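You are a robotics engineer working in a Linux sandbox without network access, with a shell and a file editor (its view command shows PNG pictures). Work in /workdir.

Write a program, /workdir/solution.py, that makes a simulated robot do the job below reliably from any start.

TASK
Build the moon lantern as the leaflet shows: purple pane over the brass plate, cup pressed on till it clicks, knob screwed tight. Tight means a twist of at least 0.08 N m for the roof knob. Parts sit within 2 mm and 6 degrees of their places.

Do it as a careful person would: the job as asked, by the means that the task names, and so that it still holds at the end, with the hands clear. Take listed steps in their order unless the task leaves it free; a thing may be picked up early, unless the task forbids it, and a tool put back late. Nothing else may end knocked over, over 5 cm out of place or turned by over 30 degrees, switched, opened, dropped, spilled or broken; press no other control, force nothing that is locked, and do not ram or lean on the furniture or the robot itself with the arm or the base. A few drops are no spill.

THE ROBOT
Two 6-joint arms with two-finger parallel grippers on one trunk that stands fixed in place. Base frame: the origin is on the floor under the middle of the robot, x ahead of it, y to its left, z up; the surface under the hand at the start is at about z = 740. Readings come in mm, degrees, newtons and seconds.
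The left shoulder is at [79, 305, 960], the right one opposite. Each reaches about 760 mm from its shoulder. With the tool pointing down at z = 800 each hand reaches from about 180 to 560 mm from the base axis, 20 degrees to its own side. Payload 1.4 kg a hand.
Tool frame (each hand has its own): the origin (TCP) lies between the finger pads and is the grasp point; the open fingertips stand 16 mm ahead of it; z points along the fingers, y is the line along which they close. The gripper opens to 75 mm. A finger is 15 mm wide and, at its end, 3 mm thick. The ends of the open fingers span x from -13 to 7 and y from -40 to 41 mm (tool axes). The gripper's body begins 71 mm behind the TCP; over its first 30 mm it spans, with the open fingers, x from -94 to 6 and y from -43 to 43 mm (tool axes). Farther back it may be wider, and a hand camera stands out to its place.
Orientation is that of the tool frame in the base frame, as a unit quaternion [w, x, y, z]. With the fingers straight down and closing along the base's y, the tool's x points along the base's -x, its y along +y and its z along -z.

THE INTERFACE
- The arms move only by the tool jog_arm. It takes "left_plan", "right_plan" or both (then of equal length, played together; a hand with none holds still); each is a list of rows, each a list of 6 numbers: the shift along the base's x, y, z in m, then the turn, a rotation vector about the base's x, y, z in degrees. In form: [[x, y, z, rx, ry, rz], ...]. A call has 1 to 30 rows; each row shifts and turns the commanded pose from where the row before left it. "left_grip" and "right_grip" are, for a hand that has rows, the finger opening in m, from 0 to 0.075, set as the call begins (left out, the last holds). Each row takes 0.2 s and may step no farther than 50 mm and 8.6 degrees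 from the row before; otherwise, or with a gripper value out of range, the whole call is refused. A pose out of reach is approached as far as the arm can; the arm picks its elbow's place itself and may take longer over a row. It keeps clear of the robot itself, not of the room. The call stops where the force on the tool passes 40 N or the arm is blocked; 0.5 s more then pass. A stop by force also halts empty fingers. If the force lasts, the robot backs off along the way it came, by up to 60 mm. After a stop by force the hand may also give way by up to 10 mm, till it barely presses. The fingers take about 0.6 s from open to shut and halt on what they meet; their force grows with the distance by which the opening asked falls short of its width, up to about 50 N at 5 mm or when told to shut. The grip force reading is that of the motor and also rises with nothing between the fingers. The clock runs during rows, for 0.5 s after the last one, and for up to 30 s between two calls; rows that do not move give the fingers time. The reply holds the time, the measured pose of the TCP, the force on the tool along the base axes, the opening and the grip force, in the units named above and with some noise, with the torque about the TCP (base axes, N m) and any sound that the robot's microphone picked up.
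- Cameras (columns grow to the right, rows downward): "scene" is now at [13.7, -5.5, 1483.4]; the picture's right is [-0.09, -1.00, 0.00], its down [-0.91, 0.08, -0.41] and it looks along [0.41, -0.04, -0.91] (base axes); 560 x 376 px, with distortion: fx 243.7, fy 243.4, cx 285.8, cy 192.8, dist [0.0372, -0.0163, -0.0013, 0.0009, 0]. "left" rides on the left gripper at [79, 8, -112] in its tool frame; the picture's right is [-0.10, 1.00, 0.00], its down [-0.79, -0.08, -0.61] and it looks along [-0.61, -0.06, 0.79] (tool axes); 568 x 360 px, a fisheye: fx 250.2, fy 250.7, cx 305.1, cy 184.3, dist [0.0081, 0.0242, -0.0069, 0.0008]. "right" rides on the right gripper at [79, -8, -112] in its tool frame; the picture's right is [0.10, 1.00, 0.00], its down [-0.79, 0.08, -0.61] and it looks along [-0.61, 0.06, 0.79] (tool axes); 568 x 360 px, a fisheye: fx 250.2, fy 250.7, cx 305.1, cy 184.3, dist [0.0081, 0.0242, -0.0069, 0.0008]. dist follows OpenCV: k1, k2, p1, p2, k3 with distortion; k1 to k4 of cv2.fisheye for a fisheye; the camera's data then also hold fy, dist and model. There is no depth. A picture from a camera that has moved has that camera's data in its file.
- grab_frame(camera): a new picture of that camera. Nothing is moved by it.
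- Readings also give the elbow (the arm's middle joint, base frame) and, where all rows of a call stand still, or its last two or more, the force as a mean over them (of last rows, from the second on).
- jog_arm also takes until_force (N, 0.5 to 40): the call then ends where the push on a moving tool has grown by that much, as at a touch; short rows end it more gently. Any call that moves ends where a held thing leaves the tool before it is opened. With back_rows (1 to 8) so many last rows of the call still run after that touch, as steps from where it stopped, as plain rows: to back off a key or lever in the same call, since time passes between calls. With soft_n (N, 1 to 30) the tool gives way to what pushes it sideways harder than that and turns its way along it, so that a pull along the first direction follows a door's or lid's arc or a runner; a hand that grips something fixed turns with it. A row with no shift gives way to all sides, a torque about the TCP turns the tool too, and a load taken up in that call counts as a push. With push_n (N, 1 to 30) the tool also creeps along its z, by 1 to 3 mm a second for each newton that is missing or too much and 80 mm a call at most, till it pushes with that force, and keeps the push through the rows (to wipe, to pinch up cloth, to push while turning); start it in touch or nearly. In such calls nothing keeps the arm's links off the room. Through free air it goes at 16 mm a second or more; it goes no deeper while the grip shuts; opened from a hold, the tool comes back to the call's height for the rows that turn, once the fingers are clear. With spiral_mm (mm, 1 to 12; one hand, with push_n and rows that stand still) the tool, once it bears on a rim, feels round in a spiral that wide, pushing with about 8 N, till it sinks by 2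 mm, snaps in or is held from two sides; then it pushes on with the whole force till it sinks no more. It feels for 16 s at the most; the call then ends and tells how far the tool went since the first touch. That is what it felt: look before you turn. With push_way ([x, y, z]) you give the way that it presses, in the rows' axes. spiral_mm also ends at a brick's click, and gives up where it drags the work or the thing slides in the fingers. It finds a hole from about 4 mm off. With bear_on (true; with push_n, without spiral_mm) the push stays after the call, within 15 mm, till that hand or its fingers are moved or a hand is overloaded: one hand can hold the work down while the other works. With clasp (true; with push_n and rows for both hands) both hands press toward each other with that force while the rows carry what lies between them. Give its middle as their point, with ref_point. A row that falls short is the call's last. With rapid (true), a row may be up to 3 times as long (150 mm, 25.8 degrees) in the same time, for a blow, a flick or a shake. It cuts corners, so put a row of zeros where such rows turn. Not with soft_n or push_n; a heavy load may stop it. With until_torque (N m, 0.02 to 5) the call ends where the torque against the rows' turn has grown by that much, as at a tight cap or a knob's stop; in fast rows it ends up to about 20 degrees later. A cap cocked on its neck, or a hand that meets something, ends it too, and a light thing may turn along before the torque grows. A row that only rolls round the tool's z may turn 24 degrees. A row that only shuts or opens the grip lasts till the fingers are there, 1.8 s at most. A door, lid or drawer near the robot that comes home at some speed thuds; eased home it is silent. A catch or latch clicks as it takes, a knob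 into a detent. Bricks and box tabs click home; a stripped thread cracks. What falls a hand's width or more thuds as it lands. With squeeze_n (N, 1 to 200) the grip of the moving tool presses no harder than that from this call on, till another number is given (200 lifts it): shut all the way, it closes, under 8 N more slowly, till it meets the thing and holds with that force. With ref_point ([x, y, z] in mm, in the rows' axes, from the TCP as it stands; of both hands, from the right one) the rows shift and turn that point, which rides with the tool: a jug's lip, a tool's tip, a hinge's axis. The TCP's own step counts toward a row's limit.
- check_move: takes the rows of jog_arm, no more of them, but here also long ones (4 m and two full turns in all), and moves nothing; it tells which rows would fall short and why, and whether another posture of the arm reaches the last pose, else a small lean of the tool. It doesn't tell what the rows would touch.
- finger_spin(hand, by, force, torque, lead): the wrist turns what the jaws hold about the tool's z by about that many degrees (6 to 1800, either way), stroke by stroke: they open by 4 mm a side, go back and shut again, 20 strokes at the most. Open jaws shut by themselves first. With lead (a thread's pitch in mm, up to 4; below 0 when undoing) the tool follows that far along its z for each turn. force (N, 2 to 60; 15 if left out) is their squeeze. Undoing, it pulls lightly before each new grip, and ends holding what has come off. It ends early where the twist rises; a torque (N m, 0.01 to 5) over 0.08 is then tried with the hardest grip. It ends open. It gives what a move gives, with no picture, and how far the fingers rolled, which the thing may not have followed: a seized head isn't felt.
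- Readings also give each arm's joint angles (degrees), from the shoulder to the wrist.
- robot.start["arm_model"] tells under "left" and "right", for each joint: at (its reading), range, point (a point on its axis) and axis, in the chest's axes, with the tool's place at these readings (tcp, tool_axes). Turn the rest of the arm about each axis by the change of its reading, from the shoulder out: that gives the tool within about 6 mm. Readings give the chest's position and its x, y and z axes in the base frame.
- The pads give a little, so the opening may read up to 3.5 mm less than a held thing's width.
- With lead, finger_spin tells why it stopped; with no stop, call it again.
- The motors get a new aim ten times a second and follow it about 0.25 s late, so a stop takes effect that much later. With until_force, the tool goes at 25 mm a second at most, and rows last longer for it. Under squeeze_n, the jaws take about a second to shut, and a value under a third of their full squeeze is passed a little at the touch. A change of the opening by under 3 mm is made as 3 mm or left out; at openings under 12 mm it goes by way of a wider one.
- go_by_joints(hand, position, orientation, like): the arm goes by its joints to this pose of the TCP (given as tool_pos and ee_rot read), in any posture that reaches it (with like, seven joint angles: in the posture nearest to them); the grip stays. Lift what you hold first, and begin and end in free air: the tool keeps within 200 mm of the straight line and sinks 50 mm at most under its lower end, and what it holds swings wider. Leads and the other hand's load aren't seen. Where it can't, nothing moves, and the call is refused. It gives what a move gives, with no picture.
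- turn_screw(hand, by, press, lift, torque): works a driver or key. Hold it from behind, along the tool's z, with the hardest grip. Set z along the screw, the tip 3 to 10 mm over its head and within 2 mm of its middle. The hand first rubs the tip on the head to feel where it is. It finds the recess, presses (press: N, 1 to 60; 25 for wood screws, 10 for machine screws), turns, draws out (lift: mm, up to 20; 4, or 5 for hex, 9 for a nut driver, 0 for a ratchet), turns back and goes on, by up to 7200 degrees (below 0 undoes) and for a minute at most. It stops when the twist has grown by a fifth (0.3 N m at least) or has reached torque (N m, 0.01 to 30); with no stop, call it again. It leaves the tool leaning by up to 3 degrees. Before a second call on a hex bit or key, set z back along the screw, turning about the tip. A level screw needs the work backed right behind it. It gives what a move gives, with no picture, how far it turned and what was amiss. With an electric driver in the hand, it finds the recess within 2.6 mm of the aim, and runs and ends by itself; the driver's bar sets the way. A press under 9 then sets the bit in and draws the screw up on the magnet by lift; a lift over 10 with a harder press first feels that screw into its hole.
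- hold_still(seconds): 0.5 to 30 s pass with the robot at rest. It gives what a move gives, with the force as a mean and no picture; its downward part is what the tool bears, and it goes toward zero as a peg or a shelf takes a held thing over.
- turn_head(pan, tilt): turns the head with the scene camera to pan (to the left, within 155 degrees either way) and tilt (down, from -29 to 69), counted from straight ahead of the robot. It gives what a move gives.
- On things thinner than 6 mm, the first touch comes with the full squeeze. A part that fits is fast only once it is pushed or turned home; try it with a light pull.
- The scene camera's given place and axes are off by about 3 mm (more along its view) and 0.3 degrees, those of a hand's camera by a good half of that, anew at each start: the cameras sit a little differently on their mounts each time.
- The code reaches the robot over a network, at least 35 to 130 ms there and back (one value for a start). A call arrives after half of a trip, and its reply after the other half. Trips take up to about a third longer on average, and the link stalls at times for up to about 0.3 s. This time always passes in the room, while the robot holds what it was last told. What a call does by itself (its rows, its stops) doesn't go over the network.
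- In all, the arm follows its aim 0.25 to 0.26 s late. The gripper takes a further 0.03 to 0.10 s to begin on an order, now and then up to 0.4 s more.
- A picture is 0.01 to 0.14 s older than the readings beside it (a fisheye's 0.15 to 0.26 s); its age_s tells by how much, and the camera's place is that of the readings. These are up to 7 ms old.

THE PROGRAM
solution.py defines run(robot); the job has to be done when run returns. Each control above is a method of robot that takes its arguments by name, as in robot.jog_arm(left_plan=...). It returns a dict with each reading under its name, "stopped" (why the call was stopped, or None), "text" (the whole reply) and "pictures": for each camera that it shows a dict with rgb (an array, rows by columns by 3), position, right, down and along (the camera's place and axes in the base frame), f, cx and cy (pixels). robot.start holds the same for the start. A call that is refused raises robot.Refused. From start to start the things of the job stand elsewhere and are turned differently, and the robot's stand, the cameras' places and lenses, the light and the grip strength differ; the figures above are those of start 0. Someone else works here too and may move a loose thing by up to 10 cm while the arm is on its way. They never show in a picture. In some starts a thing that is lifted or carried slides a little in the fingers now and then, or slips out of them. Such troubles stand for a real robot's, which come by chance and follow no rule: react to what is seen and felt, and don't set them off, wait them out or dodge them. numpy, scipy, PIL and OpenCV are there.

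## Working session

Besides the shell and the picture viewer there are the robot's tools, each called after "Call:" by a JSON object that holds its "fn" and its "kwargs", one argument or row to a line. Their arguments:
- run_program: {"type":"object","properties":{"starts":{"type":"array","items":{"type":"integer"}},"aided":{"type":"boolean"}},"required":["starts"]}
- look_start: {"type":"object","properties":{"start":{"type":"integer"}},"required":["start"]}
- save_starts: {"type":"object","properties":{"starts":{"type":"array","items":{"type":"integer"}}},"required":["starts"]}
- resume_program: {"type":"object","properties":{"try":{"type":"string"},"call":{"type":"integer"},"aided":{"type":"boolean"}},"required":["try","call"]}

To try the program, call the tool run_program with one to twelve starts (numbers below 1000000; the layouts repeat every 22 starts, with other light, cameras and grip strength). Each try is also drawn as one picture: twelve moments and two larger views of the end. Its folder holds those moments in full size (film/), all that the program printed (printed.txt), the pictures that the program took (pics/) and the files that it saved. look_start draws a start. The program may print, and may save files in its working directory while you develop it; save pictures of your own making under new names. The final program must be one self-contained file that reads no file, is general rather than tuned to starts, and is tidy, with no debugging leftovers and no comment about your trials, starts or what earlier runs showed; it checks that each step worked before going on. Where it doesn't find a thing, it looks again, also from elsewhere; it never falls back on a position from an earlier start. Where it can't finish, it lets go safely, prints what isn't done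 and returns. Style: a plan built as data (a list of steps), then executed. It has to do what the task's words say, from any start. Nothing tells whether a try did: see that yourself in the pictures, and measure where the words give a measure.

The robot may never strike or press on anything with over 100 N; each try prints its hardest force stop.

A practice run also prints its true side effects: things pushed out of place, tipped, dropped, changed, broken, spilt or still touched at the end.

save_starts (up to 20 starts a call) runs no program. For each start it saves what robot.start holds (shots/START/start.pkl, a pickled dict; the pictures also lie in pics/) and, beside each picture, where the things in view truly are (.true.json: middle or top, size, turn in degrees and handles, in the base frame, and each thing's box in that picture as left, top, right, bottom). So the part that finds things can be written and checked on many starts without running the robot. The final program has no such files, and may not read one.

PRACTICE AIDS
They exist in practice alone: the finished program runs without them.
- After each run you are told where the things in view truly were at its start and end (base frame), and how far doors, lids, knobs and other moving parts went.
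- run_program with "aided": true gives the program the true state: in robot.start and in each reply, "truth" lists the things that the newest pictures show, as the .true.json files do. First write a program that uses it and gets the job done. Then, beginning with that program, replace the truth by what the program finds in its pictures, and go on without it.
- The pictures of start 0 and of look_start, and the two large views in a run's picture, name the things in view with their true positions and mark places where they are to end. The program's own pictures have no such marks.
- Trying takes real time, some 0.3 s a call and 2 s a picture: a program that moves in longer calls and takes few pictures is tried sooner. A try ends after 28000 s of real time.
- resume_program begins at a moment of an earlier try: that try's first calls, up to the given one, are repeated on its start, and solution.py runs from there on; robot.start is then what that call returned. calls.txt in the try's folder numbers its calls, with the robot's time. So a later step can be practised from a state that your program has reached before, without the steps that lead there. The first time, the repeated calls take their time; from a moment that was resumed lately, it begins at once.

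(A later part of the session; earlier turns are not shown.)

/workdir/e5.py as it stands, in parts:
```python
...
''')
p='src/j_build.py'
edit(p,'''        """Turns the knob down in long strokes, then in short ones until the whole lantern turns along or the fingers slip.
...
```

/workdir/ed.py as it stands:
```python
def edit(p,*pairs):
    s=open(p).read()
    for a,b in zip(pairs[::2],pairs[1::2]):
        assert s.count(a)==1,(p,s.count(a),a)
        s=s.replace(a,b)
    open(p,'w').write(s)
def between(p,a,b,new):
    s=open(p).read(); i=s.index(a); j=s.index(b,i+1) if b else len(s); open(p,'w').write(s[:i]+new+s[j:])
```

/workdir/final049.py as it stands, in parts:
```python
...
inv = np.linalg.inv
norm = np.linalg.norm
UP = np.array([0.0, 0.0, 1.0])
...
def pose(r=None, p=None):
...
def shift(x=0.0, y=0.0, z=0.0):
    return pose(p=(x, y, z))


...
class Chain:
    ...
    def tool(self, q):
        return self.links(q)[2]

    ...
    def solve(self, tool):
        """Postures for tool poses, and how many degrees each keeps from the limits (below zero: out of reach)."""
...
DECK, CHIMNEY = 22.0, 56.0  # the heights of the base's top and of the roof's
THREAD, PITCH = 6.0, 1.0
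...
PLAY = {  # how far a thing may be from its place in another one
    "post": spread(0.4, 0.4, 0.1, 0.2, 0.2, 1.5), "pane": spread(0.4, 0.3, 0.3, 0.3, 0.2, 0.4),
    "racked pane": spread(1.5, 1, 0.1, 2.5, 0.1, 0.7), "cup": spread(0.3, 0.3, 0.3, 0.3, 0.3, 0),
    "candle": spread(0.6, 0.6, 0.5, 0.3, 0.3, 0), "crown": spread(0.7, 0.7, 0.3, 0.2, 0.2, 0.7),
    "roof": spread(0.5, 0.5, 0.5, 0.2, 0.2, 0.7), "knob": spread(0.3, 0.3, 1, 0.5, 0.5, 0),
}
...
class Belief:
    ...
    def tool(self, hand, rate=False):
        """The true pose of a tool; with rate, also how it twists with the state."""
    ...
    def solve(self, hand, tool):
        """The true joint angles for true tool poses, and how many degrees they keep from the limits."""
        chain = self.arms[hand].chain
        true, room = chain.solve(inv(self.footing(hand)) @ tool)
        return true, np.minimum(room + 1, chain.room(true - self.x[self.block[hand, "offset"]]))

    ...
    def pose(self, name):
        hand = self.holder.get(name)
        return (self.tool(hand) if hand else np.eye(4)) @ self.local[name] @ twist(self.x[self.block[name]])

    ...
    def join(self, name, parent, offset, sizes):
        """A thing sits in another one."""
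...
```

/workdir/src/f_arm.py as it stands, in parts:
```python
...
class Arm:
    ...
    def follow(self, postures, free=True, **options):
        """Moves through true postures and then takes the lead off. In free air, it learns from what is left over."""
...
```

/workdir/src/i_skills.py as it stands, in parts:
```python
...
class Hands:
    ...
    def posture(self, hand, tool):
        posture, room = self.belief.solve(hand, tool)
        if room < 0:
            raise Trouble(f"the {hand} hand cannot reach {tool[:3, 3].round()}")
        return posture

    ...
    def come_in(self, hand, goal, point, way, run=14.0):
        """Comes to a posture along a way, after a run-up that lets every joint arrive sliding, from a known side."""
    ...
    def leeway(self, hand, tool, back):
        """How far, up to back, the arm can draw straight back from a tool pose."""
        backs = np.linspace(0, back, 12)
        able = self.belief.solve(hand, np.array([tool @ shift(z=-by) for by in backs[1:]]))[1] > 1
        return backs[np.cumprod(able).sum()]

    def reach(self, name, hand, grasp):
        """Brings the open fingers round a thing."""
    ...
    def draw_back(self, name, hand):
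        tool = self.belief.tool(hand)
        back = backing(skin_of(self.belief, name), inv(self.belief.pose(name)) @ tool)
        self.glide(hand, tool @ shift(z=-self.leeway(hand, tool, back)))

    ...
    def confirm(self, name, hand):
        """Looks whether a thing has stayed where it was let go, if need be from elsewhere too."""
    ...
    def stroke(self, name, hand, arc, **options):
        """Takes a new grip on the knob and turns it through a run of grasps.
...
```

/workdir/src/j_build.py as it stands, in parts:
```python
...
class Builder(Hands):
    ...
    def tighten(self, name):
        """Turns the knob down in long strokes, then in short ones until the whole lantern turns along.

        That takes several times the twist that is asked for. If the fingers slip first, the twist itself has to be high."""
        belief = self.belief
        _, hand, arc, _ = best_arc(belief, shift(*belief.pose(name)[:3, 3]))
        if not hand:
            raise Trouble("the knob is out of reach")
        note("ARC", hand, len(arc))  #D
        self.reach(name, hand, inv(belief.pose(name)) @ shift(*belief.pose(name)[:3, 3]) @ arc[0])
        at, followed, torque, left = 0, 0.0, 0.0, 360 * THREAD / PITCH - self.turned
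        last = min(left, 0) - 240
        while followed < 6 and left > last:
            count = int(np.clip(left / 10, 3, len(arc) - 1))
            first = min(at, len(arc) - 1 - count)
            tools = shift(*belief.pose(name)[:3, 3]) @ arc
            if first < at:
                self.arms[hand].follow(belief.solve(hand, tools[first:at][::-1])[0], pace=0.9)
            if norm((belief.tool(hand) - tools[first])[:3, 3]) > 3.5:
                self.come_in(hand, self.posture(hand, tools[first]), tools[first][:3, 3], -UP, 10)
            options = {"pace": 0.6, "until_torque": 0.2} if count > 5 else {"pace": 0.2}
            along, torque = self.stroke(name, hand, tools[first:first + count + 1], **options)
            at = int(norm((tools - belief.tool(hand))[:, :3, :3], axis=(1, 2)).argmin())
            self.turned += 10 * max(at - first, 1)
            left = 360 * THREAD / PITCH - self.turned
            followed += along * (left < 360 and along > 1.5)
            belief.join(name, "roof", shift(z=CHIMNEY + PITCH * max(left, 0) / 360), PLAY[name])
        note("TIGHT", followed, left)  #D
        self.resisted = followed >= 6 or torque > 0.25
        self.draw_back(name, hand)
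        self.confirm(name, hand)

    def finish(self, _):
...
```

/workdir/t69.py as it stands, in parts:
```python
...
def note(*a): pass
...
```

```bash
cd /workdir && cat src/g_plan.py; cat t75.py; cat ed.py
```

```text
# ---------------------------------------------------------------- room to move

FINGER_SKIN = [(side, shape.skin(8)) for side, shape in FINGERS]
PALM_SKIN, CAMERA_SKIN = PALM.skin(16), CAMERA.skin(16)
SKINS = {name: shape_of(name).skin(25 if name in FIXTURES else 10) for name in NAMES}
KNUCKLES = np.array([[-94, 0, -63], [100, 0, -100], [95, 0, -135]])  # the corners of a hand that a lean brings lowest
BULGES = np.array([[90, 0, -125, 1], [-20, 0, -190, 1], [-70, 0, -190, 1]])  # the camera and the wrist
FAR = 30.0
WRIST_MOTOR = 56.0  # how far its middle stands out along the axis of the side tilt
LIFTS = np.radians([[0, -a, b, a - b - c, 0, 0] for a, b, c in
                    ((7, 0, 3), (14, 3, 5), (22, 8, 6), (32, 16, 6), (44, 28, 4), (20, 22, -10), (30, 5, 20))])
RISES = np.array([shift(z=60), shift(z=130), shift(40, 0, 170)])


class Room:
    """The room that an arm has among the things, with its fingers at some width and perhaps with a load."""

    def __init__(self, belief, hand, width, load=None, skip=(), extra=(), other=True):
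        self.belief, self.hand, self.chain = belief, hand, belief.arms[hand].chain
        self.bodies = [(np.eye(4), STAND), *belief.bodies(skip), *extra]
        if other:
            self.bodies += belief.arm_bodies(HANDS[hand == "left"])
        self.backs = [inv(place) for place, _ in self.bodies]
        parts = [(skin + [0, side * width / 2, 0], 0) for side, skin in FINGER_SKIN]
        parts += [(PALM_SKIN, 4), (apply(belief.arms[hand].mount, CAMERA_SKIN), 4)] + ([(load, 0)] if load is not None else [])
        self.skin = np.vstack([points for points, _ in parts])
        self.margin = np.concatenate([np.full(len(points), margin) for points, margin in parts] + [np.full(13, 50)])

    def clearance(self, postures):
        joints, axes, tools = self.belief.links(self.hand, postures)
        links = [joints[:, k] + share * (joints[:, k + 1] - joints[:, k])
                 for k, count in ((2, 9), (3, 3)) for share in np.linspace(0, 1, count)]
        links.append(joints[:, 4] - WRIST_MOTOR * axes[:, 4])
        points = np.concatenate([self.skin @ tools[:, :3, :3].swapaxes(1, 2) + tools[:, None, :3, 3], np.stack(links, 1)], 1)
        least = np.minimum((points[..., 2] - self.margin).min(1) - TABLE, FAR)
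        low, high = points.min(1) - FAR - 20, points.max(1) + FAR + 20
        for (place, shape), back in zip(self.bodies, self.backs):
            corners = apply(place, np.vstack(shape.corners))
            near = np.flatnonzero(((corners.min(0) < high) & (corners.max(0) > low)).all(1))
            if len(near):
                local = apply(back, points[near])
                rows, columns = np.nonzero((np.abs(local - shape.middle) - (shape.box[1] - shape.middle)).max(2) < FAR + self.margin)
                np.minimum.at(least, near[rows], shape.distance(local[rows, columns]) - self.margin[columns])
        return least

    def lifts(self, posture):
        """Ways up from a posture: none, by the shoulder, or straight up."""
        straight, room = self.chain.solve(RISES @ self.chain.tool(posture))
        return [[]] + [[via] for via in (*(posture + LIFTS), *straight[room > 3]) if self.chain.room(via) > 2]

    def path(self, start, goal, want=22.0):
        """A short way by straight joint moves that keeps clear of everything, and by how much it misses that."""
        ends = self.clearance(np.array([start, goal]))
        tips = self.chain.tool(np.array([start, goal]))[:, :3, 3]
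        known = {}

        def shortfall(a, b):
            key = a.tobytes() + b.tobytes()
            if key not in known:
                postures = np.linspace(a, b, 2 + int(np.abs(b - a) @ [18, 18, 14, 9, 7, 5]))
                gone = norm(self.chain.tool(postures)[:, None, :3, 3] - tips, axis=2)
                need = np.minimum(want, (ends - 2 + 0.15 * gone).min(1))
                known[key] = max(0, (need - self.clearance(postures)).max())
            return known[key]

        ways = [[start, *a, *b, goal] for a in self.lifts(start) for b in self.lifts(goal)]
        ways.sort(key=lambda way: norm(np.diff(way, axis=0) * [2, 2, 1.5, 1, 0.5, 0.3], axis=1).sum())
        best = (np.inf, None)
        for way in ways:
            miss = 0
            for a, b in sorted(zip(way, way[1:]), key=lambda leg: norm(leg[1] - leg[0])):
                miss = max(miss, shortfall(a, b))
                if miss >= best[0]:
                    break
            best = min(best, (miss, way[1:]), key=lambda option: option[0])
            if best[0] == 0:
                break
        return best[1], best[0]


# ---------------------------------------------------------------- grasps

ROUND, SQUARE, LEANS = range(0, 360, 15), range(0, 360, 90), (-12, 0, 10, 20, 30, 40, 45, 50)
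SIDEWAYS = [side * lean for side in (1, -1) for lean in (45, 53, 60, 75, 90, 105, 120, 135)]
STAND_OFF = 8.0
LOOSE = 6.0  # a grasp that costs this much or more only serves to move a thing about


def grasps(points, turns, leans=LEANS, back=0.0):
    """Tool poses in a thing's frame, each with its cost, from points with theirs."""
    return [(point @ turn(z=a) @ turn(y=180 - lean) @ shift(z=-back), cost + ((lean - 12) / 25) ** 2 * (not back))
            for point, cost in points for a in turns for lean in leans]


def heights(*levels, step):
    return [(shift(z=z), abs(z - levels[0]) / step) for z in levels]


def knob_grasps():
    """Square grasps; then, to move it about, slanting ones, and shallow ones for when it lies against something."""
    slants = [(shift(z=15) @ turn(y=90 - tilt) @ turn(x=a), LOOSE + abs(a) / 40)
              for tilt in (90, ON_ITS_CONE) for a in (-80, -50, -25, 25, 50, 80)]
    shallow = [(grasp @ shift(x=4), cost + 5) for grasp, cost in grasps(slants, (0, 180), (75, 90, 105, -75, -90, -105), 10)]
    return grasps(heights(13, step=1), range(0, 360, 30), [0] + SIDEWAYS, 7) + grasps(slants, (0, 180), SIDEWAYS, 7) + shallow


def backing(skin, grasp):
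    """How far a tool has to draw back for its fingertips to be clear of the points of a thing."""
    points = apply(inv(grasp), skin)
    return float(26 - points[(points[:, 0] > -30) & (points[:, 0] < 16), 2].min())


class Grip:
    """How a thing is held: its width there, the fingers' room at each side, how far it is lifted out."""

    def __init__(self, skin, width, gap, lift, options):
        self.width, self.gap, self.lift = width, gap, lift
        self.poses, self.costs = map(np.array, zip(*options))
        self.firm = (self.costs < LOOSE) & (self.poses[:, 2, 2] < 0.1)
        self.approaches = np.array([grasp @ shift(z=-backing(skin, grasp) - STAND_OFF) for grasp in self.poses])


GRIPS = {
    "cup": Grip(SKINS["cup"], 44, 14, 15, grasps(heights(19, 22, step=10), ROUND)),
    "base": Grip(SKINS["cup"] + DECK * UP, 44, 14, 15, grasps(heights(DECK + 19, DECK + 22, step=10), ROUND)),
    "candle": Grip(SKINS["candle"], 36.5, 14, 15, grasps(heights(36, 44, step=10), ROUND)),
    "post": Grip(SKINS[POSTS[0]], 20, 9, 26, grasps(heights(58, 72, 88, step=30), SQUARE)),
    "pane": Grip(SKINS[PANES[0]], 4, 11, 30, grasps(heights(82, 76, 88, step=20), (0, 180))),
    "crown": Grip(SKINS["crown"], 30, 11, 15, grasps([(quarter @ shift(y=-45) @ point, cost) for quarter in QUARTERS
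                                                      for point, cost in heights(18, 20, step=6)], (0, 180))),
    "roof": Grip(SKINS["roof"], 27.7, 12, 15, grasps(heights(52, 55, step=10), SQUARE)),
    "knob": Grip(SKINS["knob"], 28, 12, 15, knob_grasps()),
}
HANDLES = {kind(name): Grip(SKINS[name], GRIPS[kind(name)].width, GRIPS[kind(name)].gap, 0, grasps(heights(50, 65, step=30), turns))
           for name, turns in ((POSTS[0], SQUARE), (PANES[0], (0, 180)))}


def raised(poses, height):
    return poses + pose(np.zeros((3, 3)), height * UP) * [[1], [1], [1], [0]]


def skin_of(belief, name):
    """Points all over a thing and its contents, in its own frame."""
    return np.vstack([apply(inv(belief.pose(name)) @ belief.pose(n), SKINS[n]) for n in belief.family(name)])


def strain(belief, hand, *tools):
    """A cost for postures near the arm's limits, infinite beyond them."""
    total = 0
    for tool in tools:
        q, room = belief.solve(hand, tool)
        reach = np.hypot(tool[..., 0, 3] + 30, np.minimum(np.abs(tool[..., 1, 3]), 60))
        over_stand = ((tool[..., ::2, :] @ BULGES.T).swapaxes(-1, -2) - STAND.box[1, ::2]).max(-1).min(-1)
        able = (room > 2) & (reach > 225) & (over_stand > 30)
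        total = np.maximum(total, np.where(able, 6 / np.maximum(room, 2) + (q[..., 4] / 0.8) ** 2, np.inf))
    return total


def squeeze_cost(room, tools):
    """A cost for how little room a hand has in these poses and on its way out of them."""
    least = np.minimum(*[room.clearance(room.belief.solve(room.hand, tools @ shift(z=-back))[0]) for back in (0, 30)])
    return np.where(least > 1.5, 3 / np.maximum(least, 1.5), np.inf)


def reach_costs(belief, grip, hand, places, rise, able=True):
    """For each place of a thing and each grasp: what it costs to hold it there, to raise it and to draw back."""
    if len(places) > 100:
        return np.vstack([reach_costs(belief, grip, hand, places[k:k + 100], rise, able) for k in range(0, len(places), 100)])
    axes = np.einsum("pi,gij->pgj", places[:, 2, :3], grip.poses[:, :3, :3])
    lowest = places[:, None, 2, 3] + places[:, 2, :3] @ grip.poses[:, :3, 3].T + (axes @ KNUCKLES.T).min(2)
    rows, columns = np.nonzero((np.abs(axes[..., 1]) < 0.2) & (axes[..., 2] < 0.1) & (lowest > TABLE + 6) & able)
    tools, costs = places[rows] @ grip.poses[columns], np.full(axes.shape[:2], np.inf)
    costs[rows, columns] = strain(belief, hand, tools, raised(tools, rise), places[rows] @ grip.approaches[columns])
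    return costs + (axes[..., 1] / 0.15) ** 2 + 2 * (1 + axes[..., 2]) ** 2


def pick_costs(belief, name, hand, grip=None, **scene):
    """The cost of each grasp of a thing where it is. A loaded hand has only the grasp that it has."""
    grip, place = grip or GRIPS[kind(name)], belief.pose(name)
    if name in belief.holder or hand in belief.holder.values():
        unlike = norm((grip.poses - inv(place) @ belief.tool(hand)) * [60, 60, 60, 1], axis=(1, 2))
        return np.where((unlike == unlike.min()) & (belief.holder.get(name) == hand), grip.costs, np.inf)
    costs = grip.costs + reach_costs(belief, grip, hand, place[None], grip.lift)[0]
    able = np.flatnonzero(np.isfinite(costs))
    if len(able):
        costs[able] += squeeze_cost(Room(belief, hand, grip.width + 2 * grip.gap, other=False, **scene), place @ grip.poses[able])
    return costs


def seat_costs(belief, name, hand, goals, able=True):
    """For each of a part's places in the lantern and each grasp: what it costs to set it in."""
    grip = GRIPS[kind(name)]
    return reach_costs(belief, grip, hand, goals, FITS[kind(name)].entry + 20, able & grip.firm)


Transfer = namedtuple("Transfer", "cost hand grasp goal", defaults=(np.inf, None, None, None))


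def best_transfer(belief, name, goals, onward=None, extra=()):
    """The cheapest way to take a thing to one of the goals.

    The goals are its places in the lantern, or, where their onward costs are given, places on the table."""
    grip, options, best = GRIPS[kind(name)], [], Transfer()
    for hand in HANDS:
        costs = pick_costs(belief, name, hand)
        if onward is None:
            total = costs + seat_costs(belief, name, hand, goals, np.isfinite(costs))
        else:
            total = costs + reach_costs(belief, grip, hand, goals, 20, np.isfinite(costs)) + onward[:, None]
        for flat in np.argsort(total, axis=None)[:200]:
            goal, grasp = np.unravel_index(flat, total.shape)
            options.append(Transfer(total[goal, grasp], hand, grip.poses[grasp], goal))
    for option in sorted(options, key=lambda option: option.cost):
        if option.cost + 0.6 >= best.cost:
            break
        goal = goals[option.goal]
        room = Room(belief, option.hand, grip.width + 12, skip=belief.family(name), extra=[(goal, shape_of(name)), *extra], other=False)
        cost = option.cost + squeeze_cost(room, goal @ option.grasp[None])[0]
        if cost < best.cost:
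            best = option._replace(cost=cost)
    return best


ARCS = np.array([[g for g, _ in grasps(heights(13, step=1), range(720, 0, -10), [lean], 7)] for lean in (0, 15, 30)])


def best_arc(belief, place):
    """The cheapest way to turn the knob: a transfer whose grasp is the run of grasps that one stroke goes through."""
    best = Transfer()
    for hand in HANDS:
        for lean, able in enumerate(strain(belief, hand, place @ ARCS, place @ ARCS @ shift(z=-20)) < 1.7):
            ends = np.flatnonzero(np.diff(np.r_[0, able, 0])).reshape(-1, 2)
            for first, last in ends[ends[:, 1] - ends[:, 0] > 4]:
                cost = 30 / min(last - first, 22) + 1.5 * lean
                if cost < best.cost:
                    best = Transfer(cost, hand, ARCS[lean, first:last][:22])
    return best


VIEWS, SIDE_VIEWS = (np.array([g for back in backs for g, _ in grasps(heights(0, step=1), ROUND, leans, back)])
                     for backs, leans in (((80, 130), (0, 15, 30, 45)), ((80, 130, 180), range(0, 61, 10))))


def viewpoints(belief, point, skip=(), busy=None):
    """Hands and tool poses for a close and open view of a point: the best first, then ones well apart from it.

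    A busy hand stays where it is, and the view is then best across its own."""
    views = SIDE_VIEWS if busy else VIEWS
    options, tools = [], shift(*point) @ views
    bodies = [(np.eye(4), STAND), *belief.bodies(skip), *(belief.arm_bodies(busy) if busy else ())]
    along = unit(point - belief.camera(busy)[0][:3, 3]) if busy else np.zeros(3)
    for hand in [hand for hand in HANDS if hand != busy]:
        eyes = (tools @ belief.arms[hand].mount)[:, :3, 3]
        costs = strain(belief, hand, tools) + norm(views[:, :3, 3], axis=1) / 60 + 3 * (1 + views[:, 2, 2])
        costs += 6 * (unit(point - eyes) @ along) ** 2
        able = np.flatnonzero(np.isfinite(costs))
        if len(able):
            clear = Room(belief, hand, 75, other=bool(busy)).clearance(belief.solve(hand, tools[able])[0])
            options += [(costs[k] + 30 / c, hand, tools[k], eyes[k]) for k, c in zip(able, clear) if c > (25 if busy else 20)]
    eyes, bodies = [], [(place, shape, 3) for place, shape in bodies]
    for _, hand, tool, eye in sorted(options, key=lambda option: option[0]):
        if all(norm(eye - other) > 90 for other in eyes) and not hidden(eye, point[None], bodies)[0]:
            eyes.append(eye)
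            yield hand, tool


# ---------------------------------------------------------------- places on the table

def distance_map(bodies):
    """How far each cell of the grid is from the ground that the bodies cover."""
    free = np.ones(GRID[0].shape, np.uint8)
    for place, shape in bodies:
        cv2.fillConvexPoly(free, cv2.convexHull(cells_of(apply(place, np.vstack(shape.corners))).astype(np.int32)), 0)
    return CELL * cv2.distanceTransform(free, cv2.DIST_L2, 5).clip(0, 1000)


def least_under(distances, places, name):
    """The least value of a map under a thing, for each of its places."""
    return value_at(distances, SKINS[name] @ places[:, :3, :3].swapaxes(1, 2) + places[:, None, :3, 3]).min(1)


def resting_places(belief, name, table, keep_out=(), count=50):
    """Poses in which a thing can be put down on free table, and a cost for how crowded each is."""
    radius = norm(np.vstack(shape_of(name).corners)[:, :2], axis=1).max() + 8 * (name == "knob")
    room = np.minimum(distance_map(belief.bodies(belief.family(name))), distance_map(keep_out) - 35) - radius
    spans = [np.hypot(GRID[0] - arm.chain.origin[0], GRID[1] - arm.chain.origin[1]) for arm in belief.arms.values()]
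    crowding = np.where((room > 8) & (table > radius), 25 / np.clip(room, 8, 60), np.inf)
    merit = crowding + np.abs(np.minimum(*spans) - 370) / 100 + np.maximum(*spans) / 400 + np.maximum(270 - GRID[0], 0) / 20
    places, costs = [], []
    for _ in range(count):
        cell = np.unravel_index(merit.argmin(), merit.shape)
        if np.isfinite(merit[cell]):
            for rest, _, _ in RESTS[name]:
                spot, centred = shift(GRID[0][cell], GRID[1][cell], TABLE), shift(*-apply(rest, shape_of(name).middle)[:2]) @ rest
                places += [spot @ turn(z=yaw) @ centred for yaw in range(0, 360, 30)]
                costs += [crowding[cell] + max(270 - GRID[0][cell], 0) / 30 + 3 * (tilt_of(rest) > 100)] * 12
            merit[around([axis[cell] for axis in GRID], 45)] = np.inf
    return np.reshape(places, (-1, 4, 4)), np.array(costs)


def onward_costs(belief, name, places, crowding, home):
    """What it costs to get a thing home from each place, at once or by way of another; home has each grasp's cost there."""
    grip = GRIPS[kind(name)]
    there = np.hstack([reach_costs(belief, grip, hand, places, 20) + grip.costs for hand in HANDS]) + crowding[:, None]
    direct = (there + np.hstack(home)).min(1)
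    return crowding + np.minimum(direct, 4 + (there + (there + direct[:, None]).min(0)).min(1))


def places_of(name, base):
    """A part's places in a lantern whose base has this pose."""
    parent, offsets = SEATS[name]
    return (base if parent == "base" else places_of(parent, base)[0]) @ offsets


def free_seats(belief, name):
    """Which of a part's places no other part has taken."""
    parent, offsets = SEATS[name]
    taken = [belief.seat[n][0][:3, 3] for n in belief.children(parent) if kind(n) == kind(name) and n != name]
    return np.array([all(norm(offset[:3, 3] - other) > 10 for other in taken) for offset in offsets])


def fitting_costs(belief, names, sites):
    """For each of some like parts, each pose of the base and each place in it: the cost of the best hand and grasp.

    A grasp that is not to be had where the part is counts as dear, as the part or its rack can be moved first."""
    step = 1 + len(SEATS[names[0]][1]) // 8
    grip, goals, costs = GRIPS[kind(names[0])], sites[:, None] @ places_of(names[0], np.eye(4))[::step], []
    for hand in HANDS:
        nearer = (belief.pose(names[0])[1, 3] > 0) == (hand == "left")
        detour = 4 if names[0] in RESTS else 10 if nearer else np.inf
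        picks = np.array([np.minimum(pick_costs(belief, name, hand), grip.costs + detour) for name in names])
        seats = seat_costs(belief, names[0], hand, goals.reshape(-1, 4, 4), np.isfinite(picks).any(0))
        costs.append((picks[:, None] + seats).min(2).reshape(len(names), len(sites), -1))
    return np.where(free_seats(belief, names[0])[::step], np.minimum(*costs).clip(0, 100), 1000)


def building_costs(belief, names, sites):
    """What it costs to fit these parts, for each pose of the base."""
    total, posts = np.zeros(len(sites)), [name for name in names if name in POSTS]
    for name in set(names) - set(posts):
        total += fitting_costs(belief, [name], sites)[0].min(1)
    if posts:
        total += [costs[linear_sum_assignment(costs)].sum() for costs in fitting_costs(belief, posts, sites).swapaxes(0, 1)]
    return total


def clearing_costs(belief, name, places, table):
    """What it costs to stand a thing in each place: fixtures and the table's rim forbid, loose parts have to go first."""
    rim = least_under(table, places, name)
    costs = np.where(rim > 0, 10 / rim.clip(4, 40), np.inf)
    for other in set(belief.local) - set(belief.parent) - {name}:
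        gap = least_under(distance_map([(belief.pose(other), shape_of(other))]), places, name)
        fixed = other in FIXTURES or other == "base"
        costs += np.where(gap > 10, 40 / gap.clip(4, 80), np.inf) if fixed else np.interp(gap, [15, 60], [3, 0])
    return costs


def lantern_sites(belief, table, parts):
    """The better poses for the base, its present one first, with what each costs to clear and to build on."""
    here, yaws = belief.pose("base"), range(-45, 45, 15)
    spots = [shift(x, y, TABLE) for x in range(300, 480, 15) for y in range(-150, 151, 20)]
    sites = np.array([here] + [spot @ turn(z=yaw_of(here) + yaw) for spot in spots for yaw in yaws])
    costs = clearing_costs(belief, "base", sites, table) + np.abs(sites[:, 1, 3]) / 100
    costs[0] = min(costs[0], 10) - 3
    costs += np.repeat([best_arc(belief, places_of("knob", spot)[0]).cost for spot in [here] + spots], [1] + [len(yaws)] * len(spots))
    chosen = np.r_[0, 1 + np.argsort(costs[1:])[:200]]
    return sites[chosen], costs[chosen] + building_costs(belief, parts, sites[chosen])


NUDGES = [(shift(size * np.cos(a), size * np.sin(a)), turn(z=yaw), size / 40 + abs(yaw) / 25) for yaw in (0, -12, 12, -23, 23)
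          for size, a in [(0, 0)] + [(size, a) for size in (20, 38) for a in np.radians([90, 135, 180, 225, 270])]]


def best_nudge(belief, name, rack, home, table):
    """Where, not far from its home, a rack is best slid to for a thing to come within reach, and the gain."""
    saved, base = belief.copy(), belief.pose("base")[None]
    places = np.array([belief.pose(rack)] + [move @ home @ spin for move, spin, _ in NUDGES])
    costs = clearing_costs(belief, rack, places, table) + np.array([0] + [1 + cost for _, _, cost in NUDGES])
    costs[0] = min(costs[0], 10)
    for k in np.flatnonzero(np.isfinite(costs)):
        belief.put(rack, places[k], np.zeros(6))
        if name in belief.children(rack):
            costs[k] += building_costs(belief, belief.children(rack), base)[0]
        else:
            costs[k] += 2 * min(20, *[pick_costs(belief, name, hand).min() for hand in HANDS])
    belief.restore(saved)
    return places[costs.argmin()], costs[0] - costs.min()


def best_handle(belief, rack, place):
    """The best way to slide a rack to a place by a part that stands in it; the transfer's goal is that part."""
    best = Transfer()
    for name in belief.children(rack):
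        grip, seat = HANDLES[kind(name)], belief.seat[name][0]
        for hand in HANDS:
            costs = pick_costs(belief, name, hand, grip) + reach_costs(belief, grip, hand, (place @ seat)[None], 0)[0]
            if costs.min() + norm(seat[:2, 3]) / 40 < best.cost:
                best = Transfer(costs.min() + norm(seat[:2, 3]) / 40, hand, grip.poses[costs.argmin()], name)
    return best
from lay import *
h,b=layout(174); rng=np.random.default_rng(0)
b.put('base',shift(300,-36,TABLE)@turn(z=-80),spread(1,1,0,0,0,1))
for n in ('cup','candle'): b.join(n,SEATS[n][0],SEATS[n][1][0],PLAY[n])
for i,n in enumerate(POSTS): b.join(n,'base',SEATS[n][1][i],PLAY['post'])
for n in PANES: b.join(n,'base',SEATS[n][1][0],PLAY['pane'])
for n in ('crown','roof','knob'): b.join(n,SEATS[n][0],SEATS[n][1][0],PLAY[n])
hand='right'
for trial in range(14):
    b.x[b.block[hand,'offset']]=rng.normal(size=6)*ARM_ERRORS['offset'][1]*(trial>0)
    cost,hd,arc,_=best_arc(b,shift(*b.pose('knob')[:3,3])); o=[]
    for k in range(0,len(arc),2):
        g=shift(*b.pose('knob')[:3,3])@arc[k]; back=backing(skin_of(b,'knob'),inv(b.pose('knob'))@g)+STAND_OFF; lee=h.leeway(hd,g,back); tool=g@shift(z=-lee)
        R=Room(b,hd,75); way,miss=R.path(b.posture(hd),h.posture(hd,tool)); o.append('%d:%d/%d'%(k,lee,miss))
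    print(trial,hd,len(arc),round(180-tilt_of(arc[0])),'back %d'%back,' '.join(o))
def edit(p,*pairs):
    s=open(p).read()
    for a,b in zip(pairs[::2],pairs[1::2]):
        assert s.count(a)==1,(p,s.count(a),a)
        s=s.replace(a,b)
    open(p,'w').write(s)
def between(p,a,b,new):
    s=open(p).read(); i=s.index(a); j=s.index(b,i+1) if b else len(s); open(p,'w').write(s[:i]+new+s[j:])
```

```bash
cd /workdir && cat > e90.py <<'EOF'
from ed import *
edit('src/j_build.py',
'''        self.reach(name, hand, inv(belief.pose(name)) @ shift(*belief.pose(name)[:3, 3]) @ arc[0])
        at, followed, torque, left = 0, 0.0, 0.0, 360 * THREAD / PITCH - self.turned
''',
'''        tools = shift(*belief.pose(name)[:3, 3]) @ arc
        leeways = np.array([self.leeway(hand, tool, 48) for tool in tools])
        doors = np.flatnonzero(leeways == leeways.max())  # the grasps at which the hand can best come and go

        def swing(start, end):
            if start != end:
                way = tools[start + 1:end + 1] if end > start else tools[end:start][::-1]
                self.arms[hand].follow(belief.solve(hand, way)[0], pace=0.9)

        at, followed, torque, left = doors[0], 0.0, 0.0, 360 * THREAD / PITCH - self.turned
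        self.reach(name, hand, inv(belief.pose(name)) @ tools[at])
''',
'''            if first < at:
                self.arms[hand].follow(belief.solve(hand, tools[first:at][::-1])[0], pace=0.9)
''',
'''            swing(at, first)
''',
'''        self.resisted = followed >= 6 or torque > 0.25
''',
'''        self.resisted = followed >= 6 or torque > 0.25
        note("DOORS", doors, at)  #D
        swing(at, doors[np.abs(doors - at).argmin()])
''')
EOF
python e90.py && sed -n '/def tighten/,/def finish/p' src/j_build.py && cat mk.py x8.py && cat src/f_arm.py
```

```text
    def tighten(self, name):
        """Turns the knob down in long strokes, then in short ones until the whole lantern turns along.

        That takes several times the twist that is asked for. If the fingers slip first, the twist itself has to be high."""
        belief = self.belief
        _, hand, arc, _ = best_arc(belief, shift(*belief.pose(name)[:3, 3]))
        if not hand:
            raise Trouble("the knob is out of reach")
        note("ARC", hand, len(arc))  #D
        tools = shift(*belief.pose(name)[:3, 3]) @ arc
        leeways = np.array([self.leeway(hand, tool, 48) for tool in tools])
        doors = np.flatnonzero(leeways == leeways.max())  # the grasps at which the hand can best come and go

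        def swing(start, end):
            if start != end:
                way = tools[start + 1:end + 1] if end > start else tools[end:start][::-1]
                self.arms[hand].follow(belief.solve(hand, way)[0], pace=0.9)

        at, followed, torque, left = doors[0], 0.0, 0.0, 360 * THREAD / PITCH - self.turned
        self.reach(name, hand, inv(belief.pose(name)) @ tools[at])
        last = min(left, 0) - 240
        while followed < 6 and left > last:
            count = int(np.clip(left / 10, 3, len(arc) - 1))
            first = min(at, len(arc) - 1 - count)
            tools = shift(*belief.pose(name)[:3, 3]) @ arc
            swing(at, first)
            if norm((belief.tool(hand) - tools[first])[:3, 3]) > 3.5:
                self.come_in(hand, self.posture(hand, tools[first]), tools[first][:3, 3], -UP, 10)
            options = {"pace": 0.6, "until_torque": 0.2} if count > 5 else {"pace": 0.2}
            along, torque = self.stroke(name, hand, tools[first:first + count + 1], **options)
            at = int(norm((tools - belief.tool(hand))[:, :3, :3], axis=(1, 2)).argmin())
            self.turned += 10 * max(at - first, 1)
            left = 360 * THREAD / PITCH - self.turned
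            followed += along * (left < 360 and along > 1.5)
            belief.join(name, "roof", shift(z=CHIMNEY + PITCH * max(left, 0) / 360), PLAY[name])
        note("TIGHT", followed, left)  #D
        self.resisted = followed >= 6 or torque > 0.25
        note("DOORS", doors, at)  #D
        swing(at, doors[np.abs(doors - at).argmin()])
        self.draw_back(name, hand)
        self.confirm(name, hand)

    def finish(self, _):
import glob,sys,re
src=''.join(open(f).read() for f in sorted(glob.glob('/workdir/src/*.py')))
if sys.argv[1]=='final': out=re.sub(r'.*#D\n','',src)
else: out=src+open('/workdir/devhead.py').read()+open(sys.argv[1]).read()
compile(out,'solution.py','exec'); open('/workdir/solution.py','w').write(out); print(len(out.split('\n')),'lines')
exec(open('/workdir/xlib.py').read())
def main(robot):
    h=CUR[0]=Builder(robot); undone=carry_out(h,PLAN); print('undone',len(undone))


# ---------------------------------------------------------------- driving an arm

class Trouble(Exception):
    """Something did not go as planned."""


STILL = np.radians([0.06, 0.1, 0.2, 0.2, 0.2, 0.3])  # smaller moves are left out, as a joint would jump past them
STROKE = np.radians([0.8, 1.3, 1.3, 1.3, 1.1, 1.1])  # after a move this long, a joint trails by its usual lag
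STIFFNESS = np.array([90, 90, 90, 25, 10, 10]) * 1e3  # N mm per radian
SHOULDER = np.eye(6)[1]


class Arm:
    """Sends joint paths as rows, leading each joint by its friction, and keeps the readings."""

    def __init__(self, robot, hand):
        self.robot, self.hand, self.chain = robot, hand, Chain(robot.start, hand)
        self.belief, self.q, self.slack, self.friction = None, None, np.zeros(6), np.ones(6)
        self.read(robot.start)
        self.aim = self.q.copy()
        self.mount = inv(self.chain.tool(self.q)) @ Picture(hand, robot.start["pictures"][hand]).told

    def read(self, reply):
        q = self.chain.joints(reply[self.hand + "_joint angles"])
        rate = self.chain.jacobian(q)[:3]
        miss = reply[self.hand + "_tool_pos"] - self.chain.tool(q)[:3, 3]
        q = q + rate.T @ np.linalg.solve(rate @ rate.T + 200 ** 2 * np.eye(3), miss)
        if self.belief:
            self.slack = np.clip(self.slack + (q - self.q) / np.radians(0.25), -1, 1)
            self.belief.arm_moved(self.hand, q - self.q)
        self.q, self.width, self.reply = q, reply[self.hand + "_width"], reply

    def lag(self, q):
        """How far friction, which grows with the weight that a joint bears, keeps it behind its command."""
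        points, axes, tool = self.chain.links(q)
        shoulder, elbow, wrist = np.cross(axes[1], points[1:4] - [points[4], points[4], tool[:3, 3]])[:, 2]
        return self.friction * np.radians([0.45, max(shoulder / 250, 0.7), max(elbow / 240, 0.9),
                                           0.82 + max(wrist, 0) / 400, 0.87, 0.88])

    def send(self, aims, pace=1.0, rest=0, grip=None, **options):
        """Leads the command through the given postures. Gives the last reply."""
        path = [self.aim]
        for aim in aims:
            tools = self.chain.tool(np.linspace(path[-1], aim, 9))
            way = norm(np.diff(tools[:, :3, 3], axis=0), axis=1).max()
            angle = np.degrees(norm(np.diff(tools[:, :3, :3], axis=0), axis=(1, 2)).max() / np.sqrt(2))
            path += list(np.linspace(path[-1], aim, 1 + max(1, int(np.ceil(8 * max(way / 45, angle / 8) / pace))))[1:])
        path += [path[-1]] * rest
        tools = self.chain.tool(np.array(path))
        rows = [[*(b[:3, 3] - a[:3, 3]) / 1000, *np.degrees(rotvec(b[:3, :3] @ a[:3, :3].T))] for a, b in zip(tools, tools[1:])]
        if grip is not None:
            options[self.hand + "_grip"] = grip / 1000
        for first in range(0, len(rows), 30):
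            self.read(self.robot.jog_arm(**{self.hand + "_plan": rows[first:first + 30]}, **options))
            self.aim = path[min(first + 30, len(rows))]
            if self.reply["stopped"]:
                self.aim = self.q.copy()
                break
        return self.reply

    def follow(self, postures, free=True, **options):
        """Moves through true postures and then takes the lead off. In free air, it learns from what is left over."""
        belief, aims, stroke = self.belief, [], np.zeros(6)
        true, here, slack, lead = belief.posture(self.hand), self.q, self.slack, self.aim - self.q
        for goal in postures:
            moving = np.abs(goal - true) > STILL
            sign = np.where(moving, np.sign(goal - true), slack)
            stroke = stroke * (sign == slack) + moving * np.abs(goal - true)
            true, slack = np.where(moving, goal, true), sign
            wanted = np.where(moving, self.lag(here) * slack, lead)
            if np.abs(wanted - lead).max() > 0.01:
                aims.append(here + 0.2 * lead + 0.8 * wanted)
            here = np.where(moving, belief.reading_for(self.hand, goal), here)
            lead = np.where(moving, self.lag(here) * slack, lead)
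            aims.append(here + lead)
        reply = self.send(aims + [aims[-1]] * 2 + [here], **options)
        if reply["stopped"] or np.abs(self.q - here).max() > 0.09 and free:
            self.aim = self.q.copy()
            raise Trouble(f"the {self.hand} arm {reply['stopped'] or 'came to rest off its aim'}")
        self.slack = np.where(stroke > STROKE / 2, slack, self.slack)
        if free:
            short = (here - self.q) * (stroke > STROKE / 2)
            SHORT.append((self.hand, options.get("pace"), short * slack, stroke, self.friction, here))  #D
            rate = 0.1 if options["pace"] < 0.3 else 0.02
            self.friction = np.clip(self.friction + rate * short * slack / self.lag(here), 0.6, 1.6)
            self.aim = self.aim - np.where(np.abs(short) > 0.4 * self.lag(here), 0.6, 0.3) * short
        return reply

    def drag(self, postures):
        """Moves against a drag, which bends the wrist: what one step leaves undone is added to the next."""
        extra = np.zeros(6)
        for goal in postures + postures[-1:]:
            self.follow([goal + extra], False, pace=0.15)
            extra = np.clip(extra + 0.6 * (goal - self.belief.posture(self.hand)), -0.1, 0.1)

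    def sink(self, angle, rows=6):
        """Lowers the hand by the shoulder alone, so that no other joint jumps."""
        start = np.maximum(self.aim, self.q + 1.1 * self.lag(self.q)) * SHOULDER + self.aim * (1 - SHOULDER)
        return self.send([(self.aim + start) / 2, *np.linspace(start, start + SHOULDER * angle, rows)], rest=1)

    def press(self, force, point, rows=4):
        """Bears down on a point with about this force; with none, takes the load off."""
        wrench = np.r_[-force * UP, np.cross(point - self.chain.tool(self.q)[:3, 3], -force * UP)]
        lead = self.chain.jacobian(self.q).T @ wrench / STIFFNESS
        aim = self.q + lead + np.clip(2 * lead, -self.lag(self.q), self.lag(self.q))
        return self.send(np.linspace(self.aim, aim, rows + 1)[1:], rest=1)

    def grip(self, width, **options):
        return self.send([], rest=1, grip=width, **options)
```

```bash
cd /workdir && cat > e91.py <<'EOF'
from ed import *
between('src/j_build.py','''        note("ARC", hand, len(arc))  #D''','''        self.draw_back(name, hand)
        self.confirm(name, hand)

    def finish''','''        note("ARC", hand, len(arc))  #D

        def tools():
            return shift(*belief.pose(name)[:3, 3]) @ arc

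        def swing(start, end):
            if start != end:
                way = tools()[start + 1:end + 1] if end > start else tools()[end:start][::-1]
                self.arms[hand].follow(belief.solve(hand, way)[0], pace=0.9)

        leeways = np.array([self.leeway(hand, tool, 48) for tool in tools()])
        doors = np.flatnonzero(leeways == leeways.max())  # the grasps at which the hand can best come and go
        at, followed, torque, left = doors[0], 0.0, 0.0, 360 * THREAD / PITCH - self.turned
        self.reach(name, hand, inv(belief.pose(name)) @ tools()[at])
        last = min(left, 0) - 240
        while followed < 6 and left > last:
            count = int(np.clip(left / 10, 3, len(arc) - 1))
            first = min(at, len(arc) - 1 - count)
            swing(at, first)
            run = tools()[first:first + count + 1]
            if norm((belief.tool(hand) - run[0])[:3, 3]) > 3.5:
                self.come_in(hand, self.posture(hand, run[0]), run[0][:3, 3], -UP, 10)
            options = {"pace": 0.6, "until_torque": 0.2} if count > 5 else {"pace": 0.2}
            along, torque = self.stroke(name, hand, run, **options)
            at = int(norm((arc - belief.tool(hand))[:, :3, :3], axis=(1, 2)).argmin())
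            self.turned += 10 * max(at - first, 1)
            left = 360 * THREAD / PITCH - self.turned
            followed += along * (left < 360 and along > 1.5)
            belief.join(name, "roof", shift(z=CHIMNEY + PITCH * max(left, 0) / 360), PLAY[name])
        note("TIGHT", followed, left)  #D
        self.resisted = followed >= 6 or torque > 0.25
        note("DOORS", doors, at)  #D
        swing(at, doors[np.abs(doors - at).argmin()])
''')
EOF
python e91.py && sed -i 's/            run = tools()\[first:first + count + 1\]/            span = tools()[first:first + count + 1]/; s/belief.tool(hand) - run\[0\]/belief.tool(hand) - span[0]/; s/self.posture(hand, run\[0\]), run\[0\]\[:3, 3\]/self.posture(hand, span[0]), span[0][:3, 3]/; s/self.stroke(name, hand, run, /self.stroke(name, hand, span, /' src/j_build.py && sed -n '/def tighten/,/def finish/p' src/j_build.py && python mk.py x8.py
```

```text
    def tighten(self, name):
        """Turns the knob down in long strokes, then in short ones until the whole lantern turns along.

        That takes several times the twist that is asked for. If the fingers slip first, the twist itself has to be high."""
        belief = self.belief
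        _, hand, arc, _ = best_arc(belief, shift(*belief.pose(name)[:3, 3]))
        if not hand:
            raise Trouble("the knob is out of reach")
        note("ARC", hand, len(arc))  #D

        def tools():
            return shift(*belief.pose(name)[:3, 3]) @ arc

        def swing(start, end):
            if start != end:
                way = tools()[start + 1:end + 1] if end > start else tools()[end:start][::-1]
                self.arms[hand].follow(belief.solve(hand, way)[0], pace=0.9)

        leeways = np.array([self.leeway(hand, tool, 48) for tool in tools()])
        doors = np.flatnonzero(leeways == leeways.max())  # the grasps at which the hand can best come and go
        at, followed, torque, left = doors[0], 0.0, 0.0, 360 * THREAD / PITCH - self.turned
        self.reach(name, hand, inv(belief.pose(name)) @ tools()[at])
        last = min(left, 0) - 240
        while followed < 6 and left > last:
            count = int(np.clip(left / 10, 3, len(arc) - 1))
            first = min(at, len(arc) - 1 - count)
            swing(at, first)
            span = tools()[first:first + count + 1]
            if norm((belief.tool(hand) - span[0])[:3, 3]) > 3.5:
                self.come_in(hand, self.posture(hand, span[0]), span[0][:3, 3], -UP, 10)
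            options = {"pace": 0.6, "until_torque": 0.2} if count > 5 else {"pace": 0.2}
            along, torque = self.stroke(name, hand, span, **options)
            at = int(norm((arc - belief.tool(hand))[:, :3, :3], axis=(1, 2)).argmin())
            self.turned += 10 * max(at - first, 1)
            left = 360 * THREAD / PITCH - self.turned
            followed += along * (left < 360 and along > 1.5)
            belief.join(name, "roof", shift(z=CHIMNEY + PITCH * max(left, 0) / 360), PLAY[name])
        note("TIGHT", followed, left)  #D
        self.resisted = followed >= 6 or torque > 0.25
        note("DOORS", doors, at)  #D
        swing(at, doors[np.abs(doors - at).argmin()])
        self.draw_back(name, hand)
        self.confirm(name, hand)

    def finish(self, _):
2583 lines
```

Call:
{"fn": "run_program", "kwargs": {
  "starts": [170,174,148],
  "aided": true
}}

```text
start 170: the program ran to its end; ended at 1715 s after 708 calls; force stops 0; side effects: none; picture: runs/051_start170/film.png
truly, at the start (base frame, mm): lantern base middle [551.0, -71.0, 754.0], turned -56.0 degrees; battery candle middle [322.0, 241.0, 771.0], turned -77.0 degrees; grooved post middle [571.0, 254.0, 809.0], turned -78.0 degrees; grooved post middle [583.0, 195.0, 809.0], turned 12.0 degrees; grooved post middle [596.0, 136.0, 809.0], turned -78.0 degrees; grooved post middle [608.0, 77.0, 809.0], turned 12.0 degrees; lantern pane middle [477.0, -412.0, 797.0], turned -115.0 degrees; lantern pane middle [376.0, -364.0, 797.0], turned -115.0 degrees; lantern pane middle [528.0, -436.0, 797.0], turned -115.0 degrees; lantern pane middle [427.0, -388.0, 797.0], turned -115.0 degrees; lantern crown middle [447.0, 163.0, 746.0], turned -94.0 degrees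; lantern roof middle [494.0, -234.0, 773.0], turned -2.0 degrees; candle cup middle [388.0, -145.0, 750.0], turned -40.0 degrees; roof knob middle [538.0, 349.0, 754.0], turned -33.0 degrees; pane holder middle [454.0, -401.0, 752.0], turned -115.0 degrees; post holder middle [590.0, 165.0, 750.0], turned -78.0 degrees
truly, at the end (base frame, mm): lantern base middle [382.0, -32.0, 754.0], turned -113.0 degrees; grooved post middle [359.0, 27.0, 811.0], turned -113.0 degrees; grooved post middle [323.0, -55.0, 811.0], turned -23.0 degrees; grooved post middle [442.0, -9.0, 811.0], turned 157.0 degrees; lantern pane middle [341.0, -14.0, 811.0], turned -114.0 degrees; lantern pane middle [400.0, 9.0, 811.0], turned 156.0 degrees; lantern crown middle [382.0, -32.0, 868.0], turned -114.0 degrees; lantern roof middle [382.0, -32.0, 899.0], turned 65.0 degrees; roof knob middle [382.0, -32.0, 940.0], turned 140.0 degrees; pane holder middle [454.0, -401.0, 752.0], turned -115.0 degrees
undone 0

start 174: the program ran to its end; ended at 1578 s after 640 calls; force stops 0; side effects: none; picture: runs/051_start174/film.png
truly, at the start (base frame, mm): lantern base middle [363.0, -17.0, 754.0], turned -79.0 degrees; battery candle middle [414.0, 400.0, 771.0], turned -57.0 degrees; grooved post middle [392.0, 311.0, 809.0], turned -92.0 degrees; grooved post middle [390.0, 251.0, 809.0], turned -2.0 degrees; grooved post middle [388.0, 191.0, 809.0], turned -92.0 degrees; grooved post middle [386.0, 131.0, 809.0], turned -2.0 degrees; lantern pane middle [447.0, -378.0, 797.0], turned -92.0 degrees; lantern pane middle [335.0, -373.0, 797.0], turned -92.0 degrees; lantern pane middle [503.0, -380.0, 797.0], turned -92.0 degrees; lantern pane middle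 [391.0, -376.0, 797.0], turned -92.0 degrees; lantern crown middle [268.0, 357.0, 746.0], turned 175.0 degrees; lantern roof middle [425.0, -204.0, 773.0], turned 137.0 degrees; candle cup middle [534.0, -72.0, 750.0], turned -100.0 degrees; roof knob middle [500.0, 11.0, 754.0], turned -64.0 degrees; pane holder middle [421.0, -377.0, 752.0], turned -92.0 degrees; post holder middle [389.0, 221.0, 750.0], turned -92.0 degrees
truly, at the end (base frame, mm): lantern base middle [300.0, -32.0, 754.0], turned -100.0 degrees; grooved post middle [264.0, 20.0, 811.0], turned -100.0 degrees; grooved post middle [353.0, 4.0, 811.0], turned 170.0 degrees; grooved post middle [248.0, -68.0, 811.0], turned -10.0 degrees; lantern pane middle [256.0, -24.0, 811.0], turned 79.0 degrees; lantern pane middle [292.0, -76.0, 811.0], turned -11.0 degrees; lantern pane middle [345.0, -41.0, 811.0], turned 79.0 degrees; lantern pane middle [309.0, 12.0, 811.0], turned -11.0 degrees; lantern crown middle [300.0, -32.0, 868.0], turned -11.0 degrees; lantern roof middle [300.0, -32.0, 899.0], turned 78.0 degrees; roof knob middle [300.0, -32.0, 940.0], turned 80.0 degrees; pane holder middle [421.0, -377.0, 752.0], turned -92.0 degrees
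undone 0

start 148: the program ran to its end; ended at 1589 s after 657 calls; force stops 0; side effects: none; picture: runs/051_start148/film.png
truly, at the start (base frame, mm): lantern base middle [551.0, -71.0, 754.0], turned -56.0 degrees; battery candle middle [322.0, 241.0, 771.0], turned -77.0 degrees; grooved post middle [571.0, 254.0, 809.0], turned -78.0 degrees; grooved post middle [583.0, 195.0, 809.0], turned 12.0 degrees; grooved post middle [596.0, 136.0, 809.0], turned -78.0 degrees; grooved post middle [608.0, 77.0, 809.0], turned 12.0 degrees; lantern pane middle [477.0, -412.0, 797.0], turned -115.0 degrees; lantern pane middle [376.0, -364.0, 797.0], turned -115.0 degrees; lantern pane middle [528.0, -436.0, 797.0], turned -115.0 degrees; lantern pane middle [427.0, -388.0, 797.0], turned -115.0 degrees; lantern crown middle [447.0, 163.0, 746.0], turned -94.0 degrees; lantern roof middle [494.0, -234.0, 773.0], turned -2.0 degrees; candle cup middle [388.0, -145.0, 750.0], turned -40.0 degrees; roof knob middle [538.0, 349.0, 754.0], turned -33.0 degrees; pane holder middle [454.0, -401.0, 752.0], turned -115.0 degrees; post holder middle [590.0, 165.0, 750.0], turned -78.0 degrees
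truly, at the end (base frame, mm): lantern base middle [389.0, -31.0, 754.0], turned -108.0 degrees; grooved post middle [360.0, 26.0, 811.0], turned -108.0 degrees; grooved post middle [332.0, -60.0, 811.0], turned -18.0 degrees; grooved post middle [446.0, -3.0, 811.0], turned 162.0 degrees; lantern pane middle [346.0, -17.0, 811.0], turned -109.0 degrees; lantern pane middle [403.0, 11.0, 811.0], turned 161.0 degrees; lantern crown middle [389.0, -31.0, 868.0], turned -109.0 degrees; lantern roof middle [389.0, -31.0, 899.0], turned 71.0 degrees; roof knob middle [389.0, -31.0, 940.0], turned 139.0 degrees; pane holder middle [454.0, -401.0, 752.0], turned -115.0 degrees
Trying to set the candle in: the candle is not where it was.
undone 0
```

```bash
cd /workdir; for s in 170 174 148; do echo == $s; grep -nE "SIDE|BLOCKED|TROUBLE|DOORS|TIGHT|ARC|PLAN post|SITE" runs/051_start$s/notes.txt | cut -c1-220; done
```

```text
== 170
29:[41] SITE 338.3 33.79 [390.0,-30.0,740.0] -101.0
61:[85] PLAN post 1 1.96 left 20.0
69:[107] PLAN post 1 1.78 left 20.0
78:[126] PLAN post 1 1.71 left 20.0
99:[152] PLAN post 2 2.25 left 20.0
123:[183] PLAN post 3 2.95 left 30.0
144:[211] PLAN post 4 inf None None
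152:[230] PLAN post 4 inf None None
159:[248] PLAN post 4 5.85 right 50.0
172:[270]    BLOCKED 0.0 0.0 post(420,-83,823/78/3)
179:[277]    BLOCKED 0.0 0.0 post(421,-84,823/78/3)
181:[280]    SIDE [2.9,0.4,1.0,-1.8,0.2,357.8]
183:[282]    SIDE [0.8,0.4,-0.9,-1.5,-0.1,-0.1]
191:[289]    BLOCKED 1.5 0.0 post(421,-84,823/78/2)
398:[543]    BLOCKED 0.0 0.0 base(384,-31,754/-102/0) crow(384,-32,868/-102/0) roof(384,-31,899/78/0) knob(382,-28,950/152/1)
403:[548]    BLOCKED 0.0 0.0 base(384,-31,754/-102/0) crow(384,-32,868/-102/0) roof(384,-31,899/78/0) knob(382,-29,950/152/0)
410:[555]    BLOCKED 1.5 0.0 base(384,-31,754/-102/0) crow(384,-32,868/-102/0) roof(384,-31,899/78/0) knob(382,-28,950/153/0)
420:[565] ARC right 15
461:[704] TIGHT 11.33 -30.0
462:[704] DOORS [2,3,4,5,6,7,8,9,10,11,12,13] 14
== 174
30:[39] SITE 21.39 20.06 [300.0,-30.0,740.0] -79.53
67:[89] PLAN post 1 1.65 left 10.0
90:[116] PLAN post 2 1.3 left 10.0
111:[141] PLAN post 3 1.34 left 10.0
132:[165] PLAN post 4 1.47 left 10.0
366:[461] ARC right 11
420:[635] TIGHT 20.24 -60.0
421:[635] DOORS [0,1,2] 10
== 148
30:[41] SITE 338.75 33.62 [390.0,-30.0,740.0] -100.93
46:[63] TROUBLE the candle is not where it was 
73:[97] PLAN post 1 1.94 left 20.0
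89:[120] PLAN post 2 4.14 left 30.0
114:[150] PLAN post 3 3.9 left 40.0
132:[176] PLAN post 4 inf None None
139:[194] PLAN post 4 inf None None
149:[212] PLAN post 4 6.08 right 50.0
381:[502] ARC right 14
423:[653] TIGHT 6.48 -30.0
424:[653] DOORS [1,2,3,4,5,6,7,8,9,10,11] 13
```

```bash
cd /workdir && python mk.py final && cp solution.py final052.py && grep -nE "note\(|mark\(|truth|#D|SHORT" solution.py; python -m pyflakes solution.py 2>/dev/null
```

```text
2493 lines
```

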